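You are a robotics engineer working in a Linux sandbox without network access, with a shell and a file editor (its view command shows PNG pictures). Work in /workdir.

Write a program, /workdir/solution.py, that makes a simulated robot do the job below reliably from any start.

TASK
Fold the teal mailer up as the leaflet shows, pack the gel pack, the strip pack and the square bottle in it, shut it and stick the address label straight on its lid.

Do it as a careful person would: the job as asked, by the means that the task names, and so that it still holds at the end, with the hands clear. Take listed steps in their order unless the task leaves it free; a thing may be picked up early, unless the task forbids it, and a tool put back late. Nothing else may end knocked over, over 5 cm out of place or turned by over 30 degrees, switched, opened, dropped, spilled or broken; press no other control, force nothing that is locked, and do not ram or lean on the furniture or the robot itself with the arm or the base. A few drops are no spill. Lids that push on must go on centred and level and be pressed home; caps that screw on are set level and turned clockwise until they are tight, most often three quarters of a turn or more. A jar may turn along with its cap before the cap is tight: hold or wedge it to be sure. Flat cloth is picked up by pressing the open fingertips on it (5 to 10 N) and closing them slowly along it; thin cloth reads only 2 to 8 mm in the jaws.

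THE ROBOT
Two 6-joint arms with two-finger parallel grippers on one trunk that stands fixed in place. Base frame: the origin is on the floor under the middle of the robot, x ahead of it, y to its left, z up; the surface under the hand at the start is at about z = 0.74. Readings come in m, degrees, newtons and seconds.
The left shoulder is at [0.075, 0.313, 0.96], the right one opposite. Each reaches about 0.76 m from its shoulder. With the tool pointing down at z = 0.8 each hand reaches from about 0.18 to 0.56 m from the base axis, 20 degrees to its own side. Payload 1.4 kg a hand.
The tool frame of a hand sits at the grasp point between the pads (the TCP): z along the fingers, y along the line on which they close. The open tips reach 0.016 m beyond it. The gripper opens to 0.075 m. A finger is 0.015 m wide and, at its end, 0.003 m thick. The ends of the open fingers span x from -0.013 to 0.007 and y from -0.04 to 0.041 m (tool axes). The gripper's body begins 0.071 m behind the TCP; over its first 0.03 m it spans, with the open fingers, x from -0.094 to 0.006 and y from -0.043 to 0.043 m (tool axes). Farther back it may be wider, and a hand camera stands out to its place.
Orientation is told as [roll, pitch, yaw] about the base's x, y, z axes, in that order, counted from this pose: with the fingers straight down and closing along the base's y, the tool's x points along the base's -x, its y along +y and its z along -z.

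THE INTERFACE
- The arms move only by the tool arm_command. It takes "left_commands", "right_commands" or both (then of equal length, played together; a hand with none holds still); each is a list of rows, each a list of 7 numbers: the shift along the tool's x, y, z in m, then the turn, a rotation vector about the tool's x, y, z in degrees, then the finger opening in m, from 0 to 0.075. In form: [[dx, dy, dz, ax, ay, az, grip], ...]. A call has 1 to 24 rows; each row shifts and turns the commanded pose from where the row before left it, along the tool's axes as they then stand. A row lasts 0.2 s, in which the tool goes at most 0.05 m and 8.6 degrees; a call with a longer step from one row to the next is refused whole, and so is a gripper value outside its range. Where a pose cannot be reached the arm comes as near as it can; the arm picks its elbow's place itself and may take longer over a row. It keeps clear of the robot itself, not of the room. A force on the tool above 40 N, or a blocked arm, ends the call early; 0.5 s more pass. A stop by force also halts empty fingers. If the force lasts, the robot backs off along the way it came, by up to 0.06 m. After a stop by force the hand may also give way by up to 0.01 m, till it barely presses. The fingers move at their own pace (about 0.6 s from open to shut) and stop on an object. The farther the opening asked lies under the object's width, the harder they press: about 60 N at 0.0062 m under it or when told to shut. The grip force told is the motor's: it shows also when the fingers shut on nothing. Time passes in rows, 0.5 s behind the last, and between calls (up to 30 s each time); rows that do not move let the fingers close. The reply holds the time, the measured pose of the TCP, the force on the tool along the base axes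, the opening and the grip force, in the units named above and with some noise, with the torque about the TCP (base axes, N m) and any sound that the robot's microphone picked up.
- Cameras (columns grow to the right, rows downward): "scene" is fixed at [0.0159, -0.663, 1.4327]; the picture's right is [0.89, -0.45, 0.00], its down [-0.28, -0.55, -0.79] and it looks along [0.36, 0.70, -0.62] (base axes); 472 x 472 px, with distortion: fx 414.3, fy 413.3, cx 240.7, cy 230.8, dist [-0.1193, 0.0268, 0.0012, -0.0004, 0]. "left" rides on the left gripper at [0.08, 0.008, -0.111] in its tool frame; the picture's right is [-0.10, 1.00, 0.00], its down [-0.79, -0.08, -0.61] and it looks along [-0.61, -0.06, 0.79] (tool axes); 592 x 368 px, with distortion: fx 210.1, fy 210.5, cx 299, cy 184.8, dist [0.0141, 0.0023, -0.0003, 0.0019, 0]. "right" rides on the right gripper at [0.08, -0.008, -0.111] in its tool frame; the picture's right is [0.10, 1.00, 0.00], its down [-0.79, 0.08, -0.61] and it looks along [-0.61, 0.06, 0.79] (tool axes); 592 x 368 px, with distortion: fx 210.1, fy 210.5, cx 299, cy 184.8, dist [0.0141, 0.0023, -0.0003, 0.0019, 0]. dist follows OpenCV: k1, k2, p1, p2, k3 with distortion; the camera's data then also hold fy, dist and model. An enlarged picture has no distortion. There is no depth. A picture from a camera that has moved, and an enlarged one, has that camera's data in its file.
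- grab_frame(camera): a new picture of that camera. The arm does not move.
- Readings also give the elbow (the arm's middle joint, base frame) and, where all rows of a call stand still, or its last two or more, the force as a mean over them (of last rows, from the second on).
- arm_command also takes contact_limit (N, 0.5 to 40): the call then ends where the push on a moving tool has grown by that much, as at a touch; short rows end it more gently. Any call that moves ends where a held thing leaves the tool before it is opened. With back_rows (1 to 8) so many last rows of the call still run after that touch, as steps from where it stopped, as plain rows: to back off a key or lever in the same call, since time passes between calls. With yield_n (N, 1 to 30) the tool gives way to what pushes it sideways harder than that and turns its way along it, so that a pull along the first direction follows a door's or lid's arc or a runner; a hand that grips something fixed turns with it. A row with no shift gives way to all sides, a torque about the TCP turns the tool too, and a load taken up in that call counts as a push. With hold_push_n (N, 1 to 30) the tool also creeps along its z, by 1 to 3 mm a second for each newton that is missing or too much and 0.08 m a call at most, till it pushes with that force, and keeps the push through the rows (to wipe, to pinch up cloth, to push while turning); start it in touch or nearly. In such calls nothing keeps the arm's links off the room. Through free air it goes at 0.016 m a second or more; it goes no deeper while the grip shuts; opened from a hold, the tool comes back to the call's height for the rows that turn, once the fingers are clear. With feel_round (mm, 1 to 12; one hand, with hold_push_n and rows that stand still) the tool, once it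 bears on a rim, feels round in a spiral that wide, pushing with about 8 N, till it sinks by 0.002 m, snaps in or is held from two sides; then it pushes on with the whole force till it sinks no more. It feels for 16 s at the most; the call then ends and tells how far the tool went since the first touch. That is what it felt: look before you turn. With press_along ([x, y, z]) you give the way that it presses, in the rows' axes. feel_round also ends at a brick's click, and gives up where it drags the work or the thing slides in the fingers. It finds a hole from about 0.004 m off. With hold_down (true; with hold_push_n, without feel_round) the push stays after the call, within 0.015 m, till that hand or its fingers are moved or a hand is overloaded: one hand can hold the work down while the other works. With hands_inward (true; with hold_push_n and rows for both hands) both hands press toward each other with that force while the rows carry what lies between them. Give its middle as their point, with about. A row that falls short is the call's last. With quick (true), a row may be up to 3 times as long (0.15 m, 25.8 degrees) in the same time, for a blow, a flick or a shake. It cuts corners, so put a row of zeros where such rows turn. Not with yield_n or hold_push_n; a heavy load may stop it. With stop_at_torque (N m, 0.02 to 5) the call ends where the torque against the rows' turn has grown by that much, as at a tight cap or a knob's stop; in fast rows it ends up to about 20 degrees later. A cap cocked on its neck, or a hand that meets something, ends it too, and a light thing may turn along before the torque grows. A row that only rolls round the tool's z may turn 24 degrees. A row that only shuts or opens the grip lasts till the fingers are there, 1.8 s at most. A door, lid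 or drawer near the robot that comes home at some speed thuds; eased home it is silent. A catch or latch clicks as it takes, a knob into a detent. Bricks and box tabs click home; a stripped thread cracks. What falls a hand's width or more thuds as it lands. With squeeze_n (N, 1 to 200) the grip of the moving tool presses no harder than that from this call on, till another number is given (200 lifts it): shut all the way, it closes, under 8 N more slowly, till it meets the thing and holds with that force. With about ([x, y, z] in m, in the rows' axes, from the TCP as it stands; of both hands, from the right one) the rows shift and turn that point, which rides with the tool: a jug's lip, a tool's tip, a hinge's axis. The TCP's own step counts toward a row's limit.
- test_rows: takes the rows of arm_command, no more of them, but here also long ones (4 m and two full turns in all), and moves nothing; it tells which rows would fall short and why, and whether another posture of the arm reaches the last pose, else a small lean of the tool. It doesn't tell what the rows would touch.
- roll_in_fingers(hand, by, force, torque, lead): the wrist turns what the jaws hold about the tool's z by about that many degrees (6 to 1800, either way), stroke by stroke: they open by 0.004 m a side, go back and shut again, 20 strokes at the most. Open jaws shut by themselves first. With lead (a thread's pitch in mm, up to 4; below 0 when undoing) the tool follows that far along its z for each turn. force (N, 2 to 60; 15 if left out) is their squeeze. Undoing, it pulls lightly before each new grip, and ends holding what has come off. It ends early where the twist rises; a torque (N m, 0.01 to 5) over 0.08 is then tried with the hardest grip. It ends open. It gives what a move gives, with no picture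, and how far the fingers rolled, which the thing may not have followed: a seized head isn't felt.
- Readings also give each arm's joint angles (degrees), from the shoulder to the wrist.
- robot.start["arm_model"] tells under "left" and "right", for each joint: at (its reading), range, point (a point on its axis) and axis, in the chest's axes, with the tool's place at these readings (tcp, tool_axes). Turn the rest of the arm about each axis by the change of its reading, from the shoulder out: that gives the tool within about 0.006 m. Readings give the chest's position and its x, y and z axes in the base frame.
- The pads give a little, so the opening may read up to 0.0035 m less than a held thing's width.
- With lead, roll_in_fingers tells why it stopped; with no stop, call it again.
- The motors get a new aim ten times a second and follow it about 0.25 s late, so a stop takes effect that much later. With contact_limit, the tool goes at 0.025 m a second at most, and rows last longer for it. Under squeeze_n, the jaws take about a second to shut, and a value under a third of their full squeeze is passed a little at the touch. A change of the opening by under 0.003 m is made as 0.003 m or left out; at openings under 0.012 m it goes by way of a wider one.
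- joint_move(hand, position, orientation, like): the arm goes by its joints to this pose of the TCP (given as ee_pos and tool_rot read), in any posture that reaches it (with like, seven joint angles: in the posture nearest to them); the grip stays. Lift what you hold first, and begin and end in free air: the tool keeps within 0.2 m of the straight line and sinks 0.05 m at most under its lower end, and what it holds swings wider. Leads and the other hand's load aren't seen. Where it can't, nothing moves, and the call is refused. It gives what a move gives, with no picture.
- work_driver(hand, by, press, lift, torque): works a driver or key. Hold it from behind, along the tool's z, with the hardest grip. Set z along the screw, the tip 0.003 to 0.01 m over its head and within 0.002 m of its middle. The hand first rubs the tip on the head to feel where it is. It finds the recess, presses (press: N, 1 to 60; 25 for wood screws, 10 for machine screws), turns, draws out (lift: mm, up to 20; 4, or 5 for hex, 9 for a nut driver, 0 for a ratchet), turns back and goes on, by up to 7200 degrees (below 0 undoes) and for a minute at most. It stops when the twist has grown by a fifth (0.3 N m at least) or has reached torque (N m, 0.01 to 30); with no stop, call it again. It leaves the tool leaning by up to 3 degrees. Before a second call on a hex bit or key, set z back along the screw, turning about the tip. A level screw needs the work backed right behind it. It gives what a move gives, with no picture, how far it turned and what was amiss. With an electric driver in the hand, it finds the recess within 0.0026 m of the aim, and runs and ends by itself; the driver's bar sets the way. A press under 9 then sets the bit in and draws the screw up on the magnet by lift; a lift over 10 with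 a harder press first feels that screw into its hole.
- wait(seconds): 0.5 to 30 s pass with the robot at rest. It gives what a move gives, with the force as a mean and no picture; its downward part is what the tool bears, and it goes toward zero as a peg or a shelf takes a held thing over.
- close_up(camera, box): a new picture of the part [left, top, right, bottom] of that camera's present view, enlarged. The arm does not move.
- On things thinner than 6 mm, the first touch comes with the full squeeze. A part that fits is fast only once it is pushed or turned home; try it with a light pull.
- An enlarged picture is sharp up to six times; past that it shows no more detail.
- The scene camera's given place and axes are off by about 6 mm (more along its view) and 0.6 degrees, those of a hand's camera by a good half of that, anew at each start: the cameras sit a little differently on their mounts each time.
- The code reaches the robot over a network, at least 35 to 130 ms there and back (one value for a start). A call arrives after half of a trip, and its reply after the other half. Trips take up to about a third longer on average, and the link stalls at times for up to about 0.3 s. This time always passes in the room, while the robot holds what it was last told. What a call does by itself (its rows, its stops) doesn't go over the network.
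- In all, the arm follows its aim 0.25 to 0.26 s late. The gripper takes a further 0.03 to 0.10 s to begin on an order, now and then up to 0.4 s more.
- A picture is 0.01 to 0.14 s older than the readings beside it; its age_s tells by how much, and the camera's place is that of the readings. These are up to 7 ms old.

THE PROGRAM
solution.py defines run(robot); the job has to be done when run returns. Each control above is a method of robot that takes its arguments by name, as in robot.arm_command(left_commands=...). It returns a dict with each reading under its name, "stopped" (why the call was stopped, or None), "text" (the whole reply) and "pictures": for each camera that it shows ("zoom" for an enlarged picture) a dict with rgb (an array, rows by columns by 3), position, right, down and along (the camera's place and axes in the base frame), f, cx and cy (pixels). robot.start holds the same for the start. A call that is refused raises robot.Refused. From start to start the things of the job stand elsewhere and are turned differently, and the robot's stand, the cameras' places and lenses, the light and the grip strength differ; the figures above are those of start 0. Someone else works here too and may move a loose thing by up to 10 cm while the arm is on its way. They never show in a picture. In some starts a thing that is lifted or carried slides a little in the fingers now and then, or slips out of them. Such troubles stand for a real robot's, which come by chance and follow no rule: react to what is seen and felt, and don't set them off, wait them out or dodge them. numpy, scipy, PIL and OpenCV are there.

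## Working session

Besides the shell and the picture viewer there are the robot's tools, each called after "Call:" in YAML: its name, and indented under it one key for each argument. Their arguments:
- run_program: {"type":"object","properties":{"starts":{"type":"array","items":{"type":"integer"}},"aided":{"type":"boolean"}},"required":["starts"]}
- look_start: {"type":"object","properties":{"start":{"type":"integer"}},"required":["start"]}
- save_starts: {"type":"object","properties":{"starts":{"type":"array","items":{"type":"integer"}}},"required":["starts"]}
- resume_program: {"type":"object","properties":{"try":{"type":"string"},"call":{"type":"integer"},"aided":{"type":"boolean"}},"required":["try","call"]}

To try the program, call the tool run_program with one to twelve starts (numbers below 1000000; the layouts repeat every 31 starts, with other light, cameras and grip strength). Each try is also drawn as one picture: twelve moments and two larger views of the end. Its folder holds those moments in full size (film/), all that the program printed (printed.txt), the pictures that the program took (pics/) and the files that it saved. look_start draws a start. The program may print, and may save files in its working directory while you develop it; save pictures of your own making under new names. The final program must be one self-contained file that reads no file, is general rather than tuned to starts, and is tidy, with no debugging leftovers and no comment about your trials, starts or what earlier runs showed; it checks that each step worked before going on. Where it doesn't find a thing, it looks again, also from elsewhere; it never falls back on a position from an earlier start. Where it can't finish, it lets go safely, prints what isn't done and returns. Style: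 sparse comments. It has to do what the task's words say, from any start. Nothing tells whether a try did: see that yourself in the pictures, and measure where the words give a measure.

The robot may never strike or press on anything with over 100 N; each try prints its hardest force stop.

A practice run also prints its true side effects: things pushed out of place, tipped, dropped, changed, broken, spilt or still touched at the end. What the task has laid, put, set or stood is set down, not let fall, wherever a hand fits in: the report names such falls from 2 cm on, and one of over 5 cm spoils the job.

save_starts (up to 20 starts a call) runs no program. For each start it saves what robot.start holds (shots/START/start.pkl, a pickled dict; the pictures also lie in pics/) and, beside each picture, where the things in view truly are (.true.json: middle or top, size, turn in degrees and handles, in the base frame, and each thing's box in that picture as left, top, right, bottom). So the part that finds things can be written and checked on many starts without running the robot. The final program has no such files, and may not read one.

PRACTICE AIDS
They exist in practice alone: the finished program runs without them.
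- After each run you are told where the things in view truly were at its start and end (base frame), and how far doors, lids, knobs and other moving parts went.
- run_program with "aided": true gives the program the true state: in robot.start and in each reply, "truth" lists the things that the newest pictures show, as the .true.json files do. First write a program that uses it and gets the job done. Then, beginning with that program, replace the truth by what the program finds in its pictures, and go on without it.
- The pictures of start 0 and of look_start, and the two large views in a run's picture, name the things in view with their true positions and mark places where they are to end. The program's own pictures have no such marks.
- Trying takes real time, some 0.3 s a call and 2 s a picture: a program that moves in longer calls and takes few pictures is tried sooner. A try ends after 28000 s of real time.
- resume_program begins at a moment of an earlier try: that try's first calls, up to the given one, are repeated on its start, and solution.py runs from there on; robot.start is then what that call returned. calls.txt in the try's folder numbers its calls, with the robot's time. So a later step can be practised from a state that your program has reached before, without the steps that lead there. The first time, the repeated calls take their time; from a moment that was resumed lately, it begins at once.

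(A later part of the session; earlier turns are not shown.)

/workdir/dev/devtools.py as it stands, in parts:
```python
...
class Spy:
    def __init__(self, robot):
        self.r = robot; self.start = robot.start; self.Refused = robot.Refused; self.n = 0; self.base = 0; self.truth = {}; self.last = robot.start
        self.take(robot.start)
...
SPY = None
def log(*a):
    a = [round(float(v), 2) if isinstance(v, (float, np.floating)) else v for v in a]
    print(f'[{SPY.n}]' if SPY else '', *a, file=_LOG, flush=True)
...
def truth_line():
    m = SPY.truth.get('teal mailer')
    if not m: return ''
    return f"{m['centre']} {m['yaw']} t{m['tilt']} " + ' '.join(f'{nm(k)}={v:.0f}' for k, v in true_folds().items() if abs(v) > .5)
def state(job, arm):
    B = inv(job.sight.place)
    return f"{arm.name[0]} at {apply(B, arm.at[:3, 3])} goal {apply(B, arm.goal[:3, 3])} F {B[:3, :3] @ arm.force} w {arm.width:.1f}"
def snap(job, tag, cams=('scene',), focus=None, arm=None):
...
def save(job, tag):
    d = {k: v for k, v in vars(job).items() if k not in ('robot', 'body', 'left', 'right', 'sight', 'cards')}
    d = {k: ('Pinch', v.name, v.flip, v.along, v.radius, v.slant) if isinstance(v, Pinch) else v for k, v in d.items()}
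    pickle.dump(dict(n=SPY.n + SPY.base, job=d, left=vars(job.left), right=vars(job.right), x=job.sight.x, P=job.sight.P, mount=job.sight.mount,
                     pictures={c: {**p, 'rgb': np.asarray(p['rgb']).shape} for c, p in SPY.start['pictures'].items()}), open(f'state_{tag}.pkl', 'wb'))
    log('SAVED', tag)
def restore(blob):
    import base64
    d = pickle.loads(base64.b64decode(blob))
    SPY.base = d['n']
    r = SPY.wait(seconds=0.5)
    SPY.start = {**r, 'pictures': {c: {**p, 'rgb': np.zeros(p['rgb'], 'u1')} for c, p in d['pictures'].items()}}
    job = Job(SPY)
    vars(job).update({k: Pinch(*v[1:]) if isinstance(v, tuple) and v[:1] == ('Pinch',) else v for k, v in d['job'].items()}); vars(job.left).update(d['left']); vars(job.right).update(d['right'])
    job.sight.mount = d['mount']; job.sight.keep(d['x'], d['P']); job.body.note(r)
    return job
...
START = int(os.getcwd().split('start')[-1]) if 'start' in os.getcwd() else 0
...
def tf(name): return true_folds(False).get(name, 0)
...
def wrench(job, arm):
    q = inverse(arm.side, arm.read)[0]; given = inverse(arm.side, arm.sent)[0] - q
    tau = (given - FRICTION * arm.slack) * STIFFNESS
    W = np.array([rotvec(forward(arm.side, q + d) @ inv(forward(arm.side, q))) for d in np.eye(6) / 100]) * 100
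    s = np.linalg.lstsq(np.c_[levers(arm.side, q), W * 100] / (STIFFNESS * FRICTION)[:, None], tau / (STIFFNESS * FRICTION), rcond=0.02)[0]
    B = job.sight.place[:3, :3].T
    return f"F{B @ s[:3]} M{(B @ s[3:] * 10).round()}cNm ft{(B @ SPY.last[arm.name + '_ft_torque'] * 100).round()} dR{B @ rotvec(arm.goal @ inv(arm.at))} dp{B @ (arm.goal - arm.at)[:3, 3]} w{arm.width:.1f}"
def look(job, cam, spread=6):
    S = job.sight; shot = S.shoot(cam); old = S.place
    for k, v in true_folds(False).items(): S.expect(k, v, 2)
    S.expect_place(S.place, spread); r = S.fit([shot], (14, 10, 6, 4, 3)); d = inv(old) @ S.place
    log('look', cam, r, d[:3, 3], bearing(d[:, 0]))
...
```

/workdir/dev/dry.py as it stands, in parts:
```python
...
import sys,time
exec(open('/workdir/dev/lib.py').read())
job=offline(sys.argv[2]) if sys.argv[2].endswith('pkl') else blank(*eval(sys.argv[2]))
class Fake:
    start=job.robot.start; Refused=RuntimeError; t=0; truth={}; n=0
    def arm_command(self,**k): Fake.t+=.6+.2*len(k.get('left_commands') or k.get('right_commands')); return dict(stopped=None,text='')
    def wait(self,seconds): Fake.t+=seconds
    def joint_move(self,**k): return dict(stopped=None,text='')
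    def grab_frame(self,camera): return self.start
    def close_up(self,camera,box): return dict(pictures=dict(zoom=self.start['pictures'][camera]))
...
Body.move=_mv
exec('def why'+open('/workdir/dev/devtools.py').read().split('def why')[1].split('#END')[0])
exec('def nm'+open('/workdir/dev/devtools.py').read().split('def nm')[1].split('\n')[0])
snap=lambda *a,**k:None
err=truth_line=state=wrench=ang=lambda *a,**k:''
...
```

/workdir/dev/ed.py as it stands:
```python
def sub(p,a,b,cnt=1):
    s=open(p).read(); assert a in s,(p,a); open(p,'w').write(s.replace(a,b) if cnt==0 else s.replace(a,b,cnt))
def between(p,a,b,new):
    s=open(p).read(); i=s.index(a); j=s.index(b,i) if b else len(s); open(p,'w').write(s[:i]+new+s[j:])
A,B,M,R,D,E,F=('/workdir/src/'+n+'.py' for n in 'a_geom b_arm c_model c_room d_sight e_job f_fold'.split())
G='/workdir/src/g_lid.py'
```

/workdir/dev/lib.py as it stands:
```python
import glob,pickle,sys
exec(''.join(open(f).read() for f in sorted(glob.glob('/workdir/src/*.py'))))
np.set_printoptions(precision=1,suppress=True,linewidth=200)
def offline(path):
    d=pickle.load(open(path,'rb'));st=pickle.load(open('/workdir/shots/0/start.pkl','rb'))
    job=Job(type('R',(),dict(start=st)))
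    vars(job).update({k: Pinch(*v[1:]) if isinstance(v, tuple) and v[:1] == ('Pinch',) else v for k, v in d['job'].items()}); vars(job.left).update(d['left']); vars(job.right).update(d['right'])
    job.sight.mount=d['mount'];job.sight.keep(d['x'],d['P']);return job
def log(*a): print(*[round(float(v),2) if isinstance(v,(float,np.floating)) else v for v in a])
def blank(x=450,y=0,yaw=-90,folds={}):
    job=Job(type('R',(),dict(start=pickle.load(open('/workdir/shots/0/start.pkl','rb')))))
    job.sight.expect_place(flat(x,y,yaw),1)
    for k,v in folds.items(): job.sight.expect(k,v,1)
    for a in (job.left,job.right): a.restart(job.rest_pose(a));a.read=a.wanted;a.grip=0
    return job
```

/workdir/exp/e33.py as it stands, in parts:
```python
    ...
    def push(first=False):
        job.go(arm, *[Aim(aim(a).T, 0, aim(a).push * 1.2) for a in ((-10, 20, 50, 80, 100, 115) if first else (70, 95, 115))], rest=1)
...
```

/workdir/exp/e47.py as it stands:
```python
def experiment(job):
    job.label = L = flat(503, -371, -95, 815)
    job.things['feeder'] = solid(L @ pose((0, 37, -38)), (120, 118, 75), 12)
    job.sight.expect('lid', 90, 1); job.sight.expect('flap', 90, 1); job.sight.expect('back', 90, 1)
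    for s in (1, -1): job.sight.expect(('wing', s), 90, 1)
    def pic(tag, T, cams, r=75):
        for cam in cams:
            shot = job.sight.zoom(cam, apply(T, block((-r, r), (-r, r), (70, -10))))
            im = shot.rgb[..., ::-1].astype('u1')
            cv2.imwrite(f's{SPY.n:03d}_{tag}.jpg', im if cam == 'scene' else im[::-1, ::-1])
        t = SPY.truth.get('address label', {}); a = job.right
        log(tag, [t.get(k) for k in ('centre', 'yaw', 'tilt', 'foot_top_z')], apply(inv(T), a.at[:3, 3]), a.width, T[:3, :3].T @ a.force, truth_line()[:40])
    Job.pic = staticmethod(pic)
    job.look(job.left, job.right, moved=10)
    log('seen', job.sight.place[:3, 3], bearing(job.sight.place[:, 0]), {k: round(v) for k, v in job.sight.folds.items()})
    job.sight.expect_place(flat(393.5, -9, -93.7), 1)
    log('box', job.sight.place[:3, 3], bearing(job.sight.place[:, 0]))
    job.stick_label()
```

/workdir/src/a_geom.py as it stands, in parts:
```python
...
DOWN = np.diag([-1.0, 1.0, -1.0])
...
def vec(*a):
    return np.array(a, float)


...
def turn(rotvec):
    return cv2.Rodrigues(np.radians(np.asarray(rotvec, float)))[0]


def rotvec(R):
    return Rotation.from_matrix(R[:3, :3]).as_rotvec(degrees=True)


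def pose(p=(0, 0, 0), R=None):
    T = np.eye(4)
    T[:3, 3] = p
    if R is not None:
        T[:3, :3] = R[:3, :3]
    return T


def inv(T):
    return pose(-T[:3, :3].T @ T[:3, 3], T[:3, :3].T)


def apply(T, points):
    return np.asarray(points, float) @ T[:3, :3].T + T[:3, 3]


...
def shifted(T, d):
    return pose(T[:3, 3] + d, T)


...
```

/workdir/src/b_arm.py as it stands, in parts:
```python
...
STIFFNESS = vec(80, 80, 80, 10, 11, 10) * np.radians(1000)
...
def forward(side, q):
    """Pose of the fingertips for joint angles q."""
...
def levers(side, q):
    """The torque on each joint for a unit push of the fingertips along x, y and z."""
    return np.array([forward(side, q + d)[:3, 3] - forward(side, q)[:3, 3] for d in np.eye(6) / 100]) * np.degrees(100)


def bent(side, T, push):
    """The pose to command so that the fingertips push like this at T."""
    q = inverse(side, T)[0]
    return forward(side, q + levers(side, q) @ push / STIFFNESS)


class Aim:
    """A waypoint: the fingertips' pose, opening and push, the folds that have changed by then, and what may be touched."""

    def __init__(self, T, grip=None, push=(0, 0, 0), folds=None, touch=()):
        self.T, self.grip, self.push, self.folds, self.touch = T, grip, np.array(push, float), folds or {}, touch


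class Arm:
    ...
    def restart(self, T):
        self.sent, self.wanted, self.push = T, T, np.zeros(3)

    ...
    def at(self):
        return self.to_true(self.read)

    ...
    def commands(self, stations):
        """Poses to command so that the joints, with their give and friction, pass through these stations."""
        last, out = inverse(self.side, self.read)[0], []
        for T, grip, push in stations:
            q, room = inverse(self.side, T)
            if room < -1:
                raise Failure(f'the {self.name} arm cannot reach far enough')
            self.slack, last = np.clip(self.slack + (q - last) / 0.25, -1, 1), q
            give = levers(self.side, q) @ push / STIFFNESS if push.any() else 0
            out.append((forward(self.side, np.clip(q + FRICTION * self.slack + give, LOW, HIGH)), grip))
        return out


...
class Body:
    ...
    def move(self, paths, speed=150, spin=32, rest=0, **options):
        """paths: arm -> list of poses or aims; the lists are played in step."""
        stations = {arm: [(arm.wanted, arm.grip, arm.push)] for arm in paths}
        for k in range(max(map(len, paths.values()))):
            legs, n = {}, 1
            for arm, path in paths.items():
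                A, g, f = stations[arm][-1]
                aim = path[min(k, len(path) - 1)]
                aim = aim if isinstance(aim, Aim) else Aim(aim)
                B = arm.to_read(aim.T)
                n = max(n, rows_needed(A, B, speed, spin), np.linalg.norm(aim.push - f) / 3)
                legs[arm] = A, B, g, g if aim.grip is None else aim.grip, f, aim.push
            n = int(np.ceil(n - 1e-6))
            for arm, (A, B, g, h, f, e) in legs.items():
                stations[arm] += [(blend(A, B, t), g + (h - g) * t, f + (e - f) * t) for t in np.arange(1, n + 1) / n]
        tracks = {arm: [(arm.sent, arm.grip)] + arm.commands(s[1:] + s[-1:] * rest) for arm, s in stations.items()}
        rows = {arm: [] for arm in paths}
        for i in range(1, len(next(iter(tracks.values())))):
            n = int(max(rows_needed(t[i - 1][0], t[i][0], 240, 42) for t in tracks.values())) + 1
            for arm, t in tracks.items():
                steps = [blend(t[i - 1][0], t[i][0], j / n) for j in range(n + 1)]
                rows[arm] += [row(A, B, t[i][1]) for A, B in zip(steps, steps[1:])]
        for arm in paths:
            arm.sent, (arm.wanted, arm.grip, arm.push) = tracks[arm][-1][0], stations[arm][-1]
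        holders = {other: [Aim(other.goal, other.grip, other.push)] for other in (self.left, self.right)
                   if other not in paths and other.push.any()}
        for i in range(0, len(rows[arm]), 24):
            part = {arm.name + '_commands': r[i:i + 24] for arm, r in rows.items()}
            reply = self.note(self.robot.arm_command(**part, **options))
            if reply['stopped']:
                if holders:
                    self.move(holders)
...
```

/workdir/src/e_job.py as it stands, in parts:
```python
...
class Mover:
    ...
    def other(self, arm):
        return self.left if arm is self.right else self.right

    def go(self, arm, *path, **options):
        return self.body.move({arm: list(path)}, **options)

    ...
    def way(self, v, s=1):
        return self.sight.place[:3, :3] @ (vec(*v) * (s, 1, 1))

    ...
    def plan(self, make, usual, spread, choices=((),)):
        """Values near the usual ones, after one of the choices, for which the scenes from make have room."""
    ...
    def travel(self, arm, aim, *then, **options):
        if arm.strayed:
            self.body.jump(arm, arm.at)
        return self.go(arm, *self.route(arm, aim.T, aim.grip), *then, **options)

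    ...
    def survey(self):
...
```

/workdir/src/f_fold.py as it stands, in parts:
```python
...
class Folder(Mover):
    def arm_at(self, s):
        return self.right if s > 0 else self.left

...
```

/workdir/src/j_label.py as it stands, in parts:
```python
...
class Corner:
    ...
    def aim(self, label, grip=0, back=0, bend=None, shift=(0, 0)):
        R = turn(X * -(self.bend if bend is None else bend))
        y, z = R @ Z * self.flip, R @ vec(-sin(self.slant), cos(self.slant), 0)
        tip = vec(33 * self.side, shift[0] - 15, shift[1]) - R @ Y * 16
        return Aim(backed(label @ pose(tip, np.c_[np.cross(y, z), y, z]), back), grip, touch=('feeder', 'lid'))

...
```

```bash
cd /workdir; python3 - <<'E'
exec(open('dev/ed.py').read())
sub(B,'''def bent(side''','''def axes(side, q):
    return np.array([rotvec(forward(side, q + d) @ inv(forward(side, q))) for d in np.eye(6) / 100]) * 100


def bent(side''')
sub(B,'''    def __init__(self, T, grip=None, push=(0, 0, 0), folds=None, touch=()):
        self.T, self.grip, self.push, self.folds, self.touch = T, grip, np.array(push, float), folds or {}, touch
''','''    def __init__(self, T, grip=None, push=(0, 0, 0), folds=None, touch=(), twist=(0, 0, 0)):
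        self.T, self.grip, self.folds, self.touch = T, grip, folds or {}, touch
        self.push, self.twist = np.array(push, float), np.array(twist, float)
''')
sub(B,"self.sent, self.wanted, self.push = T, T, np.zeros(3)","self.sent, self.wanted, self.push, self.twist = T, T, np.zeros(3), np.zeros(3)")
sub(B,"for T, grip, push in stations:","for T, grip, (push, twist) in stations:")
sub(B,"            give = levers(self.side, q) @ push / STIFFNESS if push.any() else 0\n","""            give = levers(self.side, q) @ push / STIFFNESS if push.any() else 0
            give = give + (axes(self.side, q) @ twist / STIFFNESS if twist.any() else 0)
""")
sub(B,"[(arm.wanted, arm.grip, arm.push)] for arm","[(arm.wanted, arm.grip, np.array([arm.push, arm.twist]))] for arm")
sub(B,"np.linalg.norm(aim.push - f) / 3)","np.linalg.norm(aim.push - f[0]) / 3)")
sub(B,"aim.grip, f, aim.push\n","aim.grip, f, np.array([aim.push, aim.twist])\n")
sub(B,"(arm.wanted, arm.grip, arm.push) = tracks","(arm.wanted, arm.grip, (arm.push, arm.twist)) = tracks")
sub('dev/devtools.py',"vars(job.left).update(d['left']); vars(job.right).update(d['right'])","vars(job.left).update(d['left']); vars(job.right).update(d['right'])")
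open('exp/e48.py','w').write('''def experiment(job):
    job.survey()
    save(job, 'cal')
    S = job.sight
    def tips(flip, x, roll, pitch=0, y=0, z=0, outer=False):
        R = turn(X * -roll) @ turn(Y * pitch) @ turn(Z * 90 * (1 - flip)) @ DOWN
        across = turn(X * -roll) @ Y * 37.5
        p = vec(x, -111.3 + y, z) + across if outer else vec(x, -36.3 + y, 3 + z) - across
        return S.place @ pose(p, R)
    def prying(side, flip, x, pitch):
        arm = job.arm_at(side)
        return [{arm: Aim(T, 75, push, touch=('front',))} for T, push in ((tips(flip, x, -8, pitch, -9, 30, True), (0, 0, 0)), (tips(flip, x, 0, pitch), -Z * 20), (tips(flip, x, 22, pitch), -Z * 20))]
    side, flip, x, pitch = job.plan(prying, (40, 0), (25, 20), [(s, f) for s in (1, -1) for f in (1, -1)])
    arm = job.arm_at(side); other = job.other(arm)
    for N, Sq, D in TRIALS[START % 3]:
        job.travel(arm, Aim(tips(flip, x, -8, pitch, -9, 30, True), 75), rest=1, squeeze_n=200)
        job.look(arm, moved=6)
        job.go(arm, tips(flip, x, -8, pitch, -9, 8, True), Aim(tips(flip, x, -8, pitch, -9, 0, True), 75, -Z * 2), speed=30, rest=1)
        log('down', state(job, arm))
        job.go(arm, Aim(tips(flip, x, -8, pitch, 6, 0, True), 75, -Z * 2 + job.way(Y) * 1), speed=30, rest=1)
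        shift = apply(inv(S.place), arm.at[:3, 3])[1] - apply(inv(S.place), tips(flip, x, -8, pitch, 0, 0, True)[:3, 3])[1]
        log('slid', shift, state(job, arm), truth_line())
        def pressing(roll, grip, share=1):
            T = tips(flip, x, roll, pitch, shift)
            return Aim(T, grip, -Z * N + job.way(Y) * D * (grip < 70), twist=np.cross(T[:3, 1] * flip * 39, -Z * N * share))
        job.go(arm, pressing(-2.3, 75, 0.75), speed=30, rest=2)
        snap(job, 'pressed', (arm.name,), arm=arm); log(wrench(job, arm))
        job.go(arm, pressing(-2.3, 0, 0.8), rest=4, squeeze_n=Sq)
        log('squeezed', N, Sq, D, wrench(job, arm), SPY.last[arm.name + '_gripper_force'], SPY.last[arm.name + '_force'])
        for roll in (4, 10, 16, 22):
            job.go(arm, pressing(roll, 0), spin=20)
            snap(job, f'roll{roll}', (arm.name,), arm=arm)
        job.robot.wait(seconds=2)
        job.go(arm, Aim(pressing(22, 0).T, 75, -Z * N), Aim(pressing(22, 0).T, 75), rest=3, squeeze_n=200)
        job.go(arm, shifted(arm.goal, Z * 45))
        snap(job, 'free', (arm.name,), arm=arm)
        if tf('front') > 7: break
TRIALS = [((16, 8, 0), (20, 10, 0), (24, 12, 3)), ((22, 11, 0), (22, 10, 4), (26, 13, 4)), ((20, 8, 4), (24, 10, 4), (24, 16, 0))]
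''')
sub('dev/lib.py',"    job.sight.mount=d['mount']","    job.sight.mount=d['mount']")
E
sed -i 's/^snap=lambda/START=0;tf=lambda n:0;Mover.survey=lambda s:None\nsnap=lambda/; s/t=0; truth={}; n=0/t=0; truth={}; n=0; last=start/' dev/dry.py; for p in "463,5,-92" "364,6,-101" "366,-105,-28" "306,38,-103" "478,-64,23" "450,81,-142"; do python3 dev/dry.py exp/e48.py $p 2>&1 | grep -E "plan|Error|robot time" | cut -c1-200; done
```

```text
plan prying [ 1. -1. 43.  3.] [  6.  38. 130.  50.  50.  50.] 0.0 
robot time 19 cpu 0.3
plan prying [ 1. -1. 40.  0.] [28. 38. 38. 50. 50. 50.] 0.0 
robot time 59 cpu 0.4
plan prying [ 1.  1. 40.  0.] [27. 38. 95. 50. 50. 50.] 0.0 
robot time 60 cpu 0.4
plan prying [  1.  -1.  15. -15.] [ 5. 25. -9. 50. 50. 50.] 2.65 0r.trunk=-9 1r.trunk=6
robot time 0 cpu 1.6
  File "<string>", line 894, in plan
plan prying [ 1.  1. 34. -7.] [  6.  37. 226.  50.  50.  50.] 0.0 
robot time 19 cpu 0.3
plan prying [-1.  1. 40.  0.] [12. 38. 69. 50. 50. 50.] 0.0 
robot time 59 cpu 0.4
```

```bash
cd /workdir && ls && ls src exp dev && wc -l src/* && cat exp/e48.py
```

```text
dev
exp
pics
runs
s000_before.jpg
s000_done.jpg
s000_hover.jpg
s000_laid.jpg
s000_open.jpg
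s000_out.jpg
s000_peel.jpg
s000_touch.jpg
shots
solution.py
src
start0
dev:
build.py
calib.pkl
calib.py
calib2.py
devtools.py
dry.py
ed.py
geom.py
lib.py
logs.sh
mont.py
old_f_fold.py
old_sweep.py
rect.py
show.sh
summ.py
sysid.py
sysid2.py
sysid3.py
t.py
tips.py
top.py
trunk.py

exp:
e1.py
e10.py
e11.py
e12.py
e13.py
e14.py
e15.py
e16.py
e17.py
e18.py
e19.py
e2.py
e20.py
e21.py
e22.py
e23.py
e24.py
e25.py
e26.py
e27.py
e28.py
e29.py
e3.py
e30.py
e31.py
e32.py
e33.py
e34.py
e35.py
e36.py
e37.py
e38.py
e39.py
e4.py
e40.py
e41.py
e42.py
e43.py
e44.py
e45.py
e46.py
e47.py
e48.py
e5.py
e6.py
e7.py
e8.py
e9.py

src:
a_geom.py
b_arm.py
c_model.py
c_room.py
d_sight.py
e_job.py
f_fold.py
g_lid.py
j_label.py
   86 src/a_geom.py
  207 src/b_arm.py
   75 src/c_model.py
  122 src/c_room.py
  285 src/d_sight.py
  174 src/e_job.py
  369 src/f_fold.py
  158 src/g_lid.py
   85 src/j_label.py
 1561 total
def experiment(job):
    job.survey()
    save(job, 'cal')
    S = job.sight
    def tips(flip, x, roll, pitch=0, y=0, z=0, outer=False):
        R = turn(X * -roll) @ turn(Y * pitch) @ turn(Z * 90 * (1 - flip)) @ DOWN
        across = turn(X * -roll) @ Y * 37.5
        p = vec(x, -111.3 + y, z) + across if outer else vec(x, -36.3 + y, 3 + z) - across
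        return S.place @ pose(p, R)
    def prying(side, flip, x, pitch):
        arm = job.arm_at(side)
        return [{arm: Aim(T, 75, push, touch=('front',))} for T, push in ((tips(flip, x, -8, pitch, -9, 30, True), (0, 0, 0)), (tips(flip, x, 0, pitch), -Z * 20), (tips(flip, x, 22, pitch), -Z * 20))]
    side, flip, x, pitch = job.plan(prying, (40, 0), (25, 20), [(s, f) for s in (1, -1) for f in (1, -1)])
    arm = job.arm_at(side); other = job.other(arm)
    for N, Sq, D in TRIALS[START % 3]:
        job.travel(arm, Aim(tips(flip, x, -8, pitch, -9, 30, True), 75), rest=1, squeeze_n=200)
        job.look(arm, moved=6)
        job.go(arm, tips(flip, x, -8, pitch, -9, 8, True), Aim(tips(flip, x, -8, pitch, -9, 0, True), 75, -Z * 2), speed=30, rest=1)
        log('down', state(job, arm))
        job.go(arm, Aim(tips(flip, x, -8, pitch, 6, 0, True), 75, -Z * 2 + job.way(Y) * 1), speed=30, rest=1)
        shift = apply(inv(S.place), arm.at[:3, 3])[1] - apply(inv(S.place), tips(flip, x, -8, pitch, 0, 0, True)[:3, 3])[1]
        log('slid', shift, state(job, arm), truth_line())
        def pressing(roll, grip, share=1):
            T = tips(flip, x, roll, pitch, shift)
            return Aim(T, grip, -Z * N + job.way(Y) * D * (grip < 70), twist=np.cross(T[:3, 1] * flip * 39, -Z * N * share))
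        job.go(arm, pressing(-2.3, 75, 0.75), speed=30, rest=2)
        snap(job, 'pressed', (arm.name,), arm=arm); log(wrench(job, arm))
        job.go(arm, pressing(-2.3, 0, 0.8), rest=4, squeeze_n=Sq)
        log('squeezed', N, Sq, D, wrench(job, arm), SPY.last[arm.name + '_gripper_force'], SPY.last[arm.name + '_force'])
        for roll in (4, 10, 16, 22):
            job.go(arm, pressing(roll, 0), spin=20)
            snap(job, f'roll{roll}', (arm.name,), arm=arm)
        job.robot.wait(seconds=2)
        job.go(arm, Aim(pressing(22, 0).T, 75, -Z * N), Aim(pressing(22, 0).T, 75), rest=3, squeeze_n=200)
        job.go(arm, shifted(arm.goal, Z * 45))
        snap(job, 'free', (arm.name,), arm=arm)
        if tf('front') > 7: break
TRIALS = [((16, 8, 0), (20, 10, 0), (24, 12, 3)), ((22, 11, 0), (22, 10, 4), (26, 13, 4)), ((20, 8, 4), (24, 10, 4), (24, 16, 0))]
```

```bash
cd /workdir && cat src/a_geom.py src/b_arm.py
```

```text
"""Folds the teal mailer, packs it, shuts it and labels it. Lengths in mm, angles in degrees."""
import re

import cv2
import numpy as np
from scipy.optimize import least_squares
from scipy.spatial import ConvexHull, cKDTree
from scipy.spatial.transform import Rotation

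X, Y, Z = np.eye(3)
DOWN = np.diag([-1.0, 1.0, -1.0])
TABLE = 740.0


class Failure(Exception):
    pass


# ---------------------------------------------------------------- geometry

def vec(*a):
    return np.array(a, float)


def unit(v):
    v = np.asarray(v, float)
    return v / np.maximum(np.linalg.norm(v, axis=-1, keepdims=True), 1e-12)


def sin(a):
    return np.sin(np.radians(a))


def cos(a):
    return np.cos(np.radians(a))


def bearing(v):
    return float(np.degrees(np.arctan2(v[1], v[0])))


def wrap(a, period=360.0):
    return (a + period / 2) % period - period / 2


def turn(rotvec):
    return cv2.Rodrigues(np.radians(np.asarray(rotvec, float)))[0]


def rotvec(R):
    return Rotation.from_matrix(R[:3, :3]).as_rotvec(degrees=True)


def pose(p=(0, 0, 0), R=None):
    T = np.eye(4)
    T[:3, 3] = p
    if R is not None:
        T[:3, :3] = R[:3, :3]
    return T


def inv(T):
    return pose(-T[:3, :3].T @ T[:3, 3], T[:3, :3].T)


def apply(T, points):
    return np.asarray(points, float) @ T[:3, :3].T + T[:3, 3]


def about(point, rv):
    R = turn(rv)
    return pose(point - R @ point, R)


def flat(x, y, yaw, z=TABLE):
    return pose((x, y, z), turn(Z * yaw))


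def shifted(T, d):
    return pose(T[:3, 3] + d, T)


def blend(A, B, t):
    return pose(A[:3, 3] + t * (B[:3, 3] - A[:3, 3]), A[:3, :3] @ turn(t * rotvec(inv(A) @ B)))


# ---------------------------------------------------------------- arms

WRIST = vec(-44.0, 0, -166.3)
TIP = vec(0, 0, 16.0)
UPPER, FORE, FORE_RISE, DROP = 264.0, np.hypot(245, 60), bearing((245, 60)), 74.0
LOW = vec(-140, -88, 20, -88, -88, -118)
HIGH = vec(140, 118, 175, 88, 88, 118)
STIFFNESS = vec(80, 80, 80, 10, 11, 10) * np.radians(1000)
FRICTION = vec(0.24, 0.54, 0.45, 0.31, 0.37, 0.33)
SIDE = {'left': 1, 'right': -1}


def forward(side, q):
    """Pose of the fingertips for joint angles q."""
    pitch, rise = q[1] + q[2] + q[3] - 180, 90 + FORE_RISE - q[1] - q[2]
    r = 20 + UPPER * sin(q[1]) + FORE * cos(rise) - DROP * sin(pitch)
    z = 960 + UPPER * cos(q[1]) + FORE * sin(rise) - DROP * cos(pitch)
    R = turn(Z * q[0]) @ turn(Y * pitch) @ turn(X * q[4]) @ turn(Z * q[5]) @ DOWN
    return pose(vec(60 + r * cos(q[0]), 300 * side + r * sin(q[0]), z) + R @ (TIP - WRIST), R)


def inverse(side, T):
    """Joint angles for a fingertip pose, and the room left to the nearest limit."""
    w = apply(T, WRIST - TIP) - (60, 300 * side, 960)
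    swing = bearing(w)
    R = turn(-Z * swing) @ T[:3, :3] @ DOWN
    pitch = bearing((R[2, 2], R[0, 2]))
    lean = -np.degrees(np.arcsin(np.clip(R[1, 2], -1, 1)))
    r, z = np.hypot(w[0], w[1]) - 20 + DROP * sin(pitch), w[2] + DROP * cos(pitch)
    d = np.hypot(r, z)
    up = bearing((r, z)) + np.degrees(np.arccos(min(1, (UPPER ** 2 + d * d - FORE ** 2) / (2 * UPPER * d))))
    rise = bearing((r - UPPER * cos(up), z - UPPER * sin(up)))
    q = vec(swing, 90 - up, FORE_RISE + up - rise, pitch + 90 - FORE_RISE + rise, lean, bearing((R[1, 1], R[1, 0])))
    return q, min((q - LOW).min(), (HIGH - q).min()) + min(0, UPPER + FORE - d)


def levers(side, q):
    """The torque on each joint for a unit push of the fingertips along x, y and z."""
    return np.array([forward(side, q + d)[:3, 3] - forward(side, q)[:3, 3] for d in np.eye(6) / 100]) * np.degrees(100)


def axes(side, q):
    return np.array([rotvec(forward(side, q + d) @ inv(forward(side, q))) for d in np.eye(6) / 100]) * 100


def bent(side, T, push):
    """The pose to command so that the fingertips push like this at T."""
    q = inverse(side, T)[0]
    return forward(side, q + levers(side, q) @ push / STIFFNESS)


class Aim:
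    """A waypoint: the fingertips' pose, opening and push, the folds that have changed by then, and what may be touched."""

    def __init__(self, T, grip=None, push=(0, 0, 0), folds=None, touch=(), twist=(0, 0, 0)):
        self.T, self.grip, self.folds, self.touch = T, grip, folds or {}, touch
        self.push, self.twist = np.array(push, float), np.array(twist, float)


class Arm:
    """One arm. Its poses are those of the point between the fingertips."""

    def __init__(self, name, reading):
        self.name, self.side = name, SIDE[name]
        self.bias, self.slack, self.strayed = np.zeros(6), np.zeros(6), False
        self.note(reading)
        self.grip = min(75.0, self.width)
        self.restart(self.read)

    def note(self, reading):
        R = Rotation.from_euler('xyz', reading[self.name + '_tool_rot'], degrees=True).as_matrix() @ DOWN
        self.read = pose(np.array(reading[self.name + '_ee_pos']) * 1000, R) @ pose(TIP)
        self.width = reading[self.name + '_grip_width'] * 1000

    def restart(self, T):
        self.sent, self.wanted, self.push, self.twist = T, T, np.zeros(3), np.zeros(3)

    def to_true(self, T, bias=None):
        q = inverse(self.side, T)[0]
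        return forward(self.side, q + (self.bias if bias is None else bias)) @ inv(forward(self.side, q)) @ T

    def to_read(self, T):
        return self.to_true(T, -self.bias)

    def room(self, T):
        return inverse(self.side, self.to_read(T))[1]

    @property
    def at(self):
        return self.to_true(self.read)

    @property
    def goal(self):
        return self.to_true(self.wanted)

    @property
    def force(self):
        """The push of the fingertips, from how far the soft joints have given."""
        q = inverse(self.side, self.read)[0]
        given = inverse(self.side, self.sent)[0] - q
        A = levers(self.side, q) / (STIFFNESS * FRICTION)[:, None]
        return np.linalg.lstsq(A, given / FRICTION, rcond=None)[0]

    def stiffness(self, along):
        return 1 / (np.square(levers(self.side, inverse(self.side, self.read)[0]) @ along) / STIFFNESS).sum() / np.radians(1)

    def push_for(self, shift):
        """How much more push it takes to make up for this shift of the fingertips."""
        J = levers(self.side, inverse(self.side, self.read)[0])
        return np.linalg.solve(J.T @ (J / STIFFNESS[:, None]) * np.radians(1), shift)

    def commands(self, stations):
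        """Poses to command so that the joints, with their give and friction, pass through these stations."""
        last, out = inverse(self.side, self.read)[0], []
        for T, grip, (push, twist) in stations:
            q, room = inverse(self.side, T)
            if room < -1:
                raise Failure(f'the {self.name} arm cannot reach far enough')
            self.slack, last = np.clip(self.slack + (q - last) / 0.25, -1, 1), q
            give = levers(self.side, q) @ push / STIFFNESS if push.any() else 0
            give = give + (axes(self.side, q) @ twist / STIFFNESS if twist.any() else 0)
            out.append((forward(self.side, np.clip(q + FRICTION * self.slack + give, LOW, HIGH)), grip))
        return out


def row(A, B, grip):
    step = pose(TIP) @ inv(A) @ B @ pose(-TIP)
    return [*map(float, step[:3, 3] / 1000), *map(float, rotvec(step)), float(np.clip(grip, 0, 75)) / 1000]


def rows_needed(A, B, speed, spin):
    step = row(A, B, 0)
    return max(np.linalg.norm(step[:3]) * 5000 / speed, np.linalg.norm(step[3:6]) * 5 / spin)


class Body:
    """Sends fingertip paths of one or both arms to the robot."""

    def __init__(self, robot):
        self.robot = robot
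        self.left, self.right = Arm('left', robot.start), Arm('right', robot.start)
        self.clicks = 0

    def note(self, reply):
        for arm in (self.left, self.right):
            arm.note(reply)
            if reply['stopped']:
                arm.restart(arm.read)
                arm.strayed = True
        self.clicks += ''.join(re.findall('heard:.*', reply['text'])).count('click')
        return reply

    def move(self, paths, speed=150, spin=32, rest=0, **options):
        """paths: arm -> list of poses or aims; the lists are played in step."""
        stations = {arm: [(arm.wanted, arm.grip, np.array([arm.push, arm.twist]))] for arm in paths}
        for k in range(max(map(len, paths.values()))):
            legs, n = {}, 1
            for arm, path in paths.items():
                A, g, f = stations[arm][-1]
                aim = path[min(k, len(path) - 1)]
                aim = aim if isinstance(aim, Aim) else Aim(aim)
                B = arm.to_read(aim.T)
                n = max(n, rows_needed(A, B, speed, spin), np.linalg.norm(aim.push - f[0]) / 3)
                legs[arm] = A, B, g, g if aim.grip is None else aim.grip, f, np.array([aim.push, aim.twist])
            n = int(np.ceil(n - 1e-6))
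            for arm, (A, B, g, h, f, e) in legs.items():
                stations[arm] += [(blend(A, B, t), g + (h - g) * t, f + (e - f) * t) for t in np.arange(1, n + 1) / n]
        tracks = {arm: [(arm.sent, arm.grip)] + arm.commands(s[1:] + s[-1:] * rest) for arm, s in stations.items()}
        rows = {arm: [] for arm in paths}
        for i in range(1, len(next(iter(tracks.values())))):
            n = int(max(rows_needed(t[i - 1][0], t[i][0], 240, 42) for t in tracks.values())) + 1
            for arm, t in tracks.items():
                steps = [blend(t[i - 1][0], t[i][0], j / n) for j in range(n + 1)]
                rows[arm] += [row(A, B, t[i][1]) for A, B in zip(steps, steps[1:])]
        for arm in paths:
            arm.sent, (arm.wanted, arm.grip, (arm.push, arm.twist)) = tracks[arm][-1][0], stations[arm][-1]
        holders = {other: [Aim(other.goal, other.grip, other.push)] for other in (self.left, self.right)
                   if other not in paths and other.push.any()}
        for i in range(0, len(rows[arm]), 24):
            part = {arm.name + '_commands': r[i:i + 24] for arm, r in rows.items()}
            reply = self.note(self.robot.arm_command(**part, **options))
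            if reply['stopped']:
                if holders:
                    self.move(holders)
                break
            for arm in paths:
                short = re.findall(arm.name + r' hand out of reach.*short by ([\d.]+) m', reply['text'])
                arm.strayed |= bool(short)
                if short and float(short[0]) > 0.025:
                    arm.restart(arm.read)
                    raise Failure(f'the {arm.name} hand cannot reach far enough')
        return reply

    def jump(self, arm, T):
        """A move by the joints, which also renews the commanded pose."""
        goal = arm.to_read(T)
        angles = Rotation.from_matrix(goal[:3, :3] @ DOWN).as_euler('xyz', degrees=True)
        try:
            reply = self.robot.joint_move(hand=arm.name, position=(apply(goal, -TIP) / 1000).tolist(),
                                          orientation=angles.tolist())
        except self.robot.Refused:
            return False
        arm.restart(goal)
        arm.strayed = False
        return not self.note(reply)['stopped']
```

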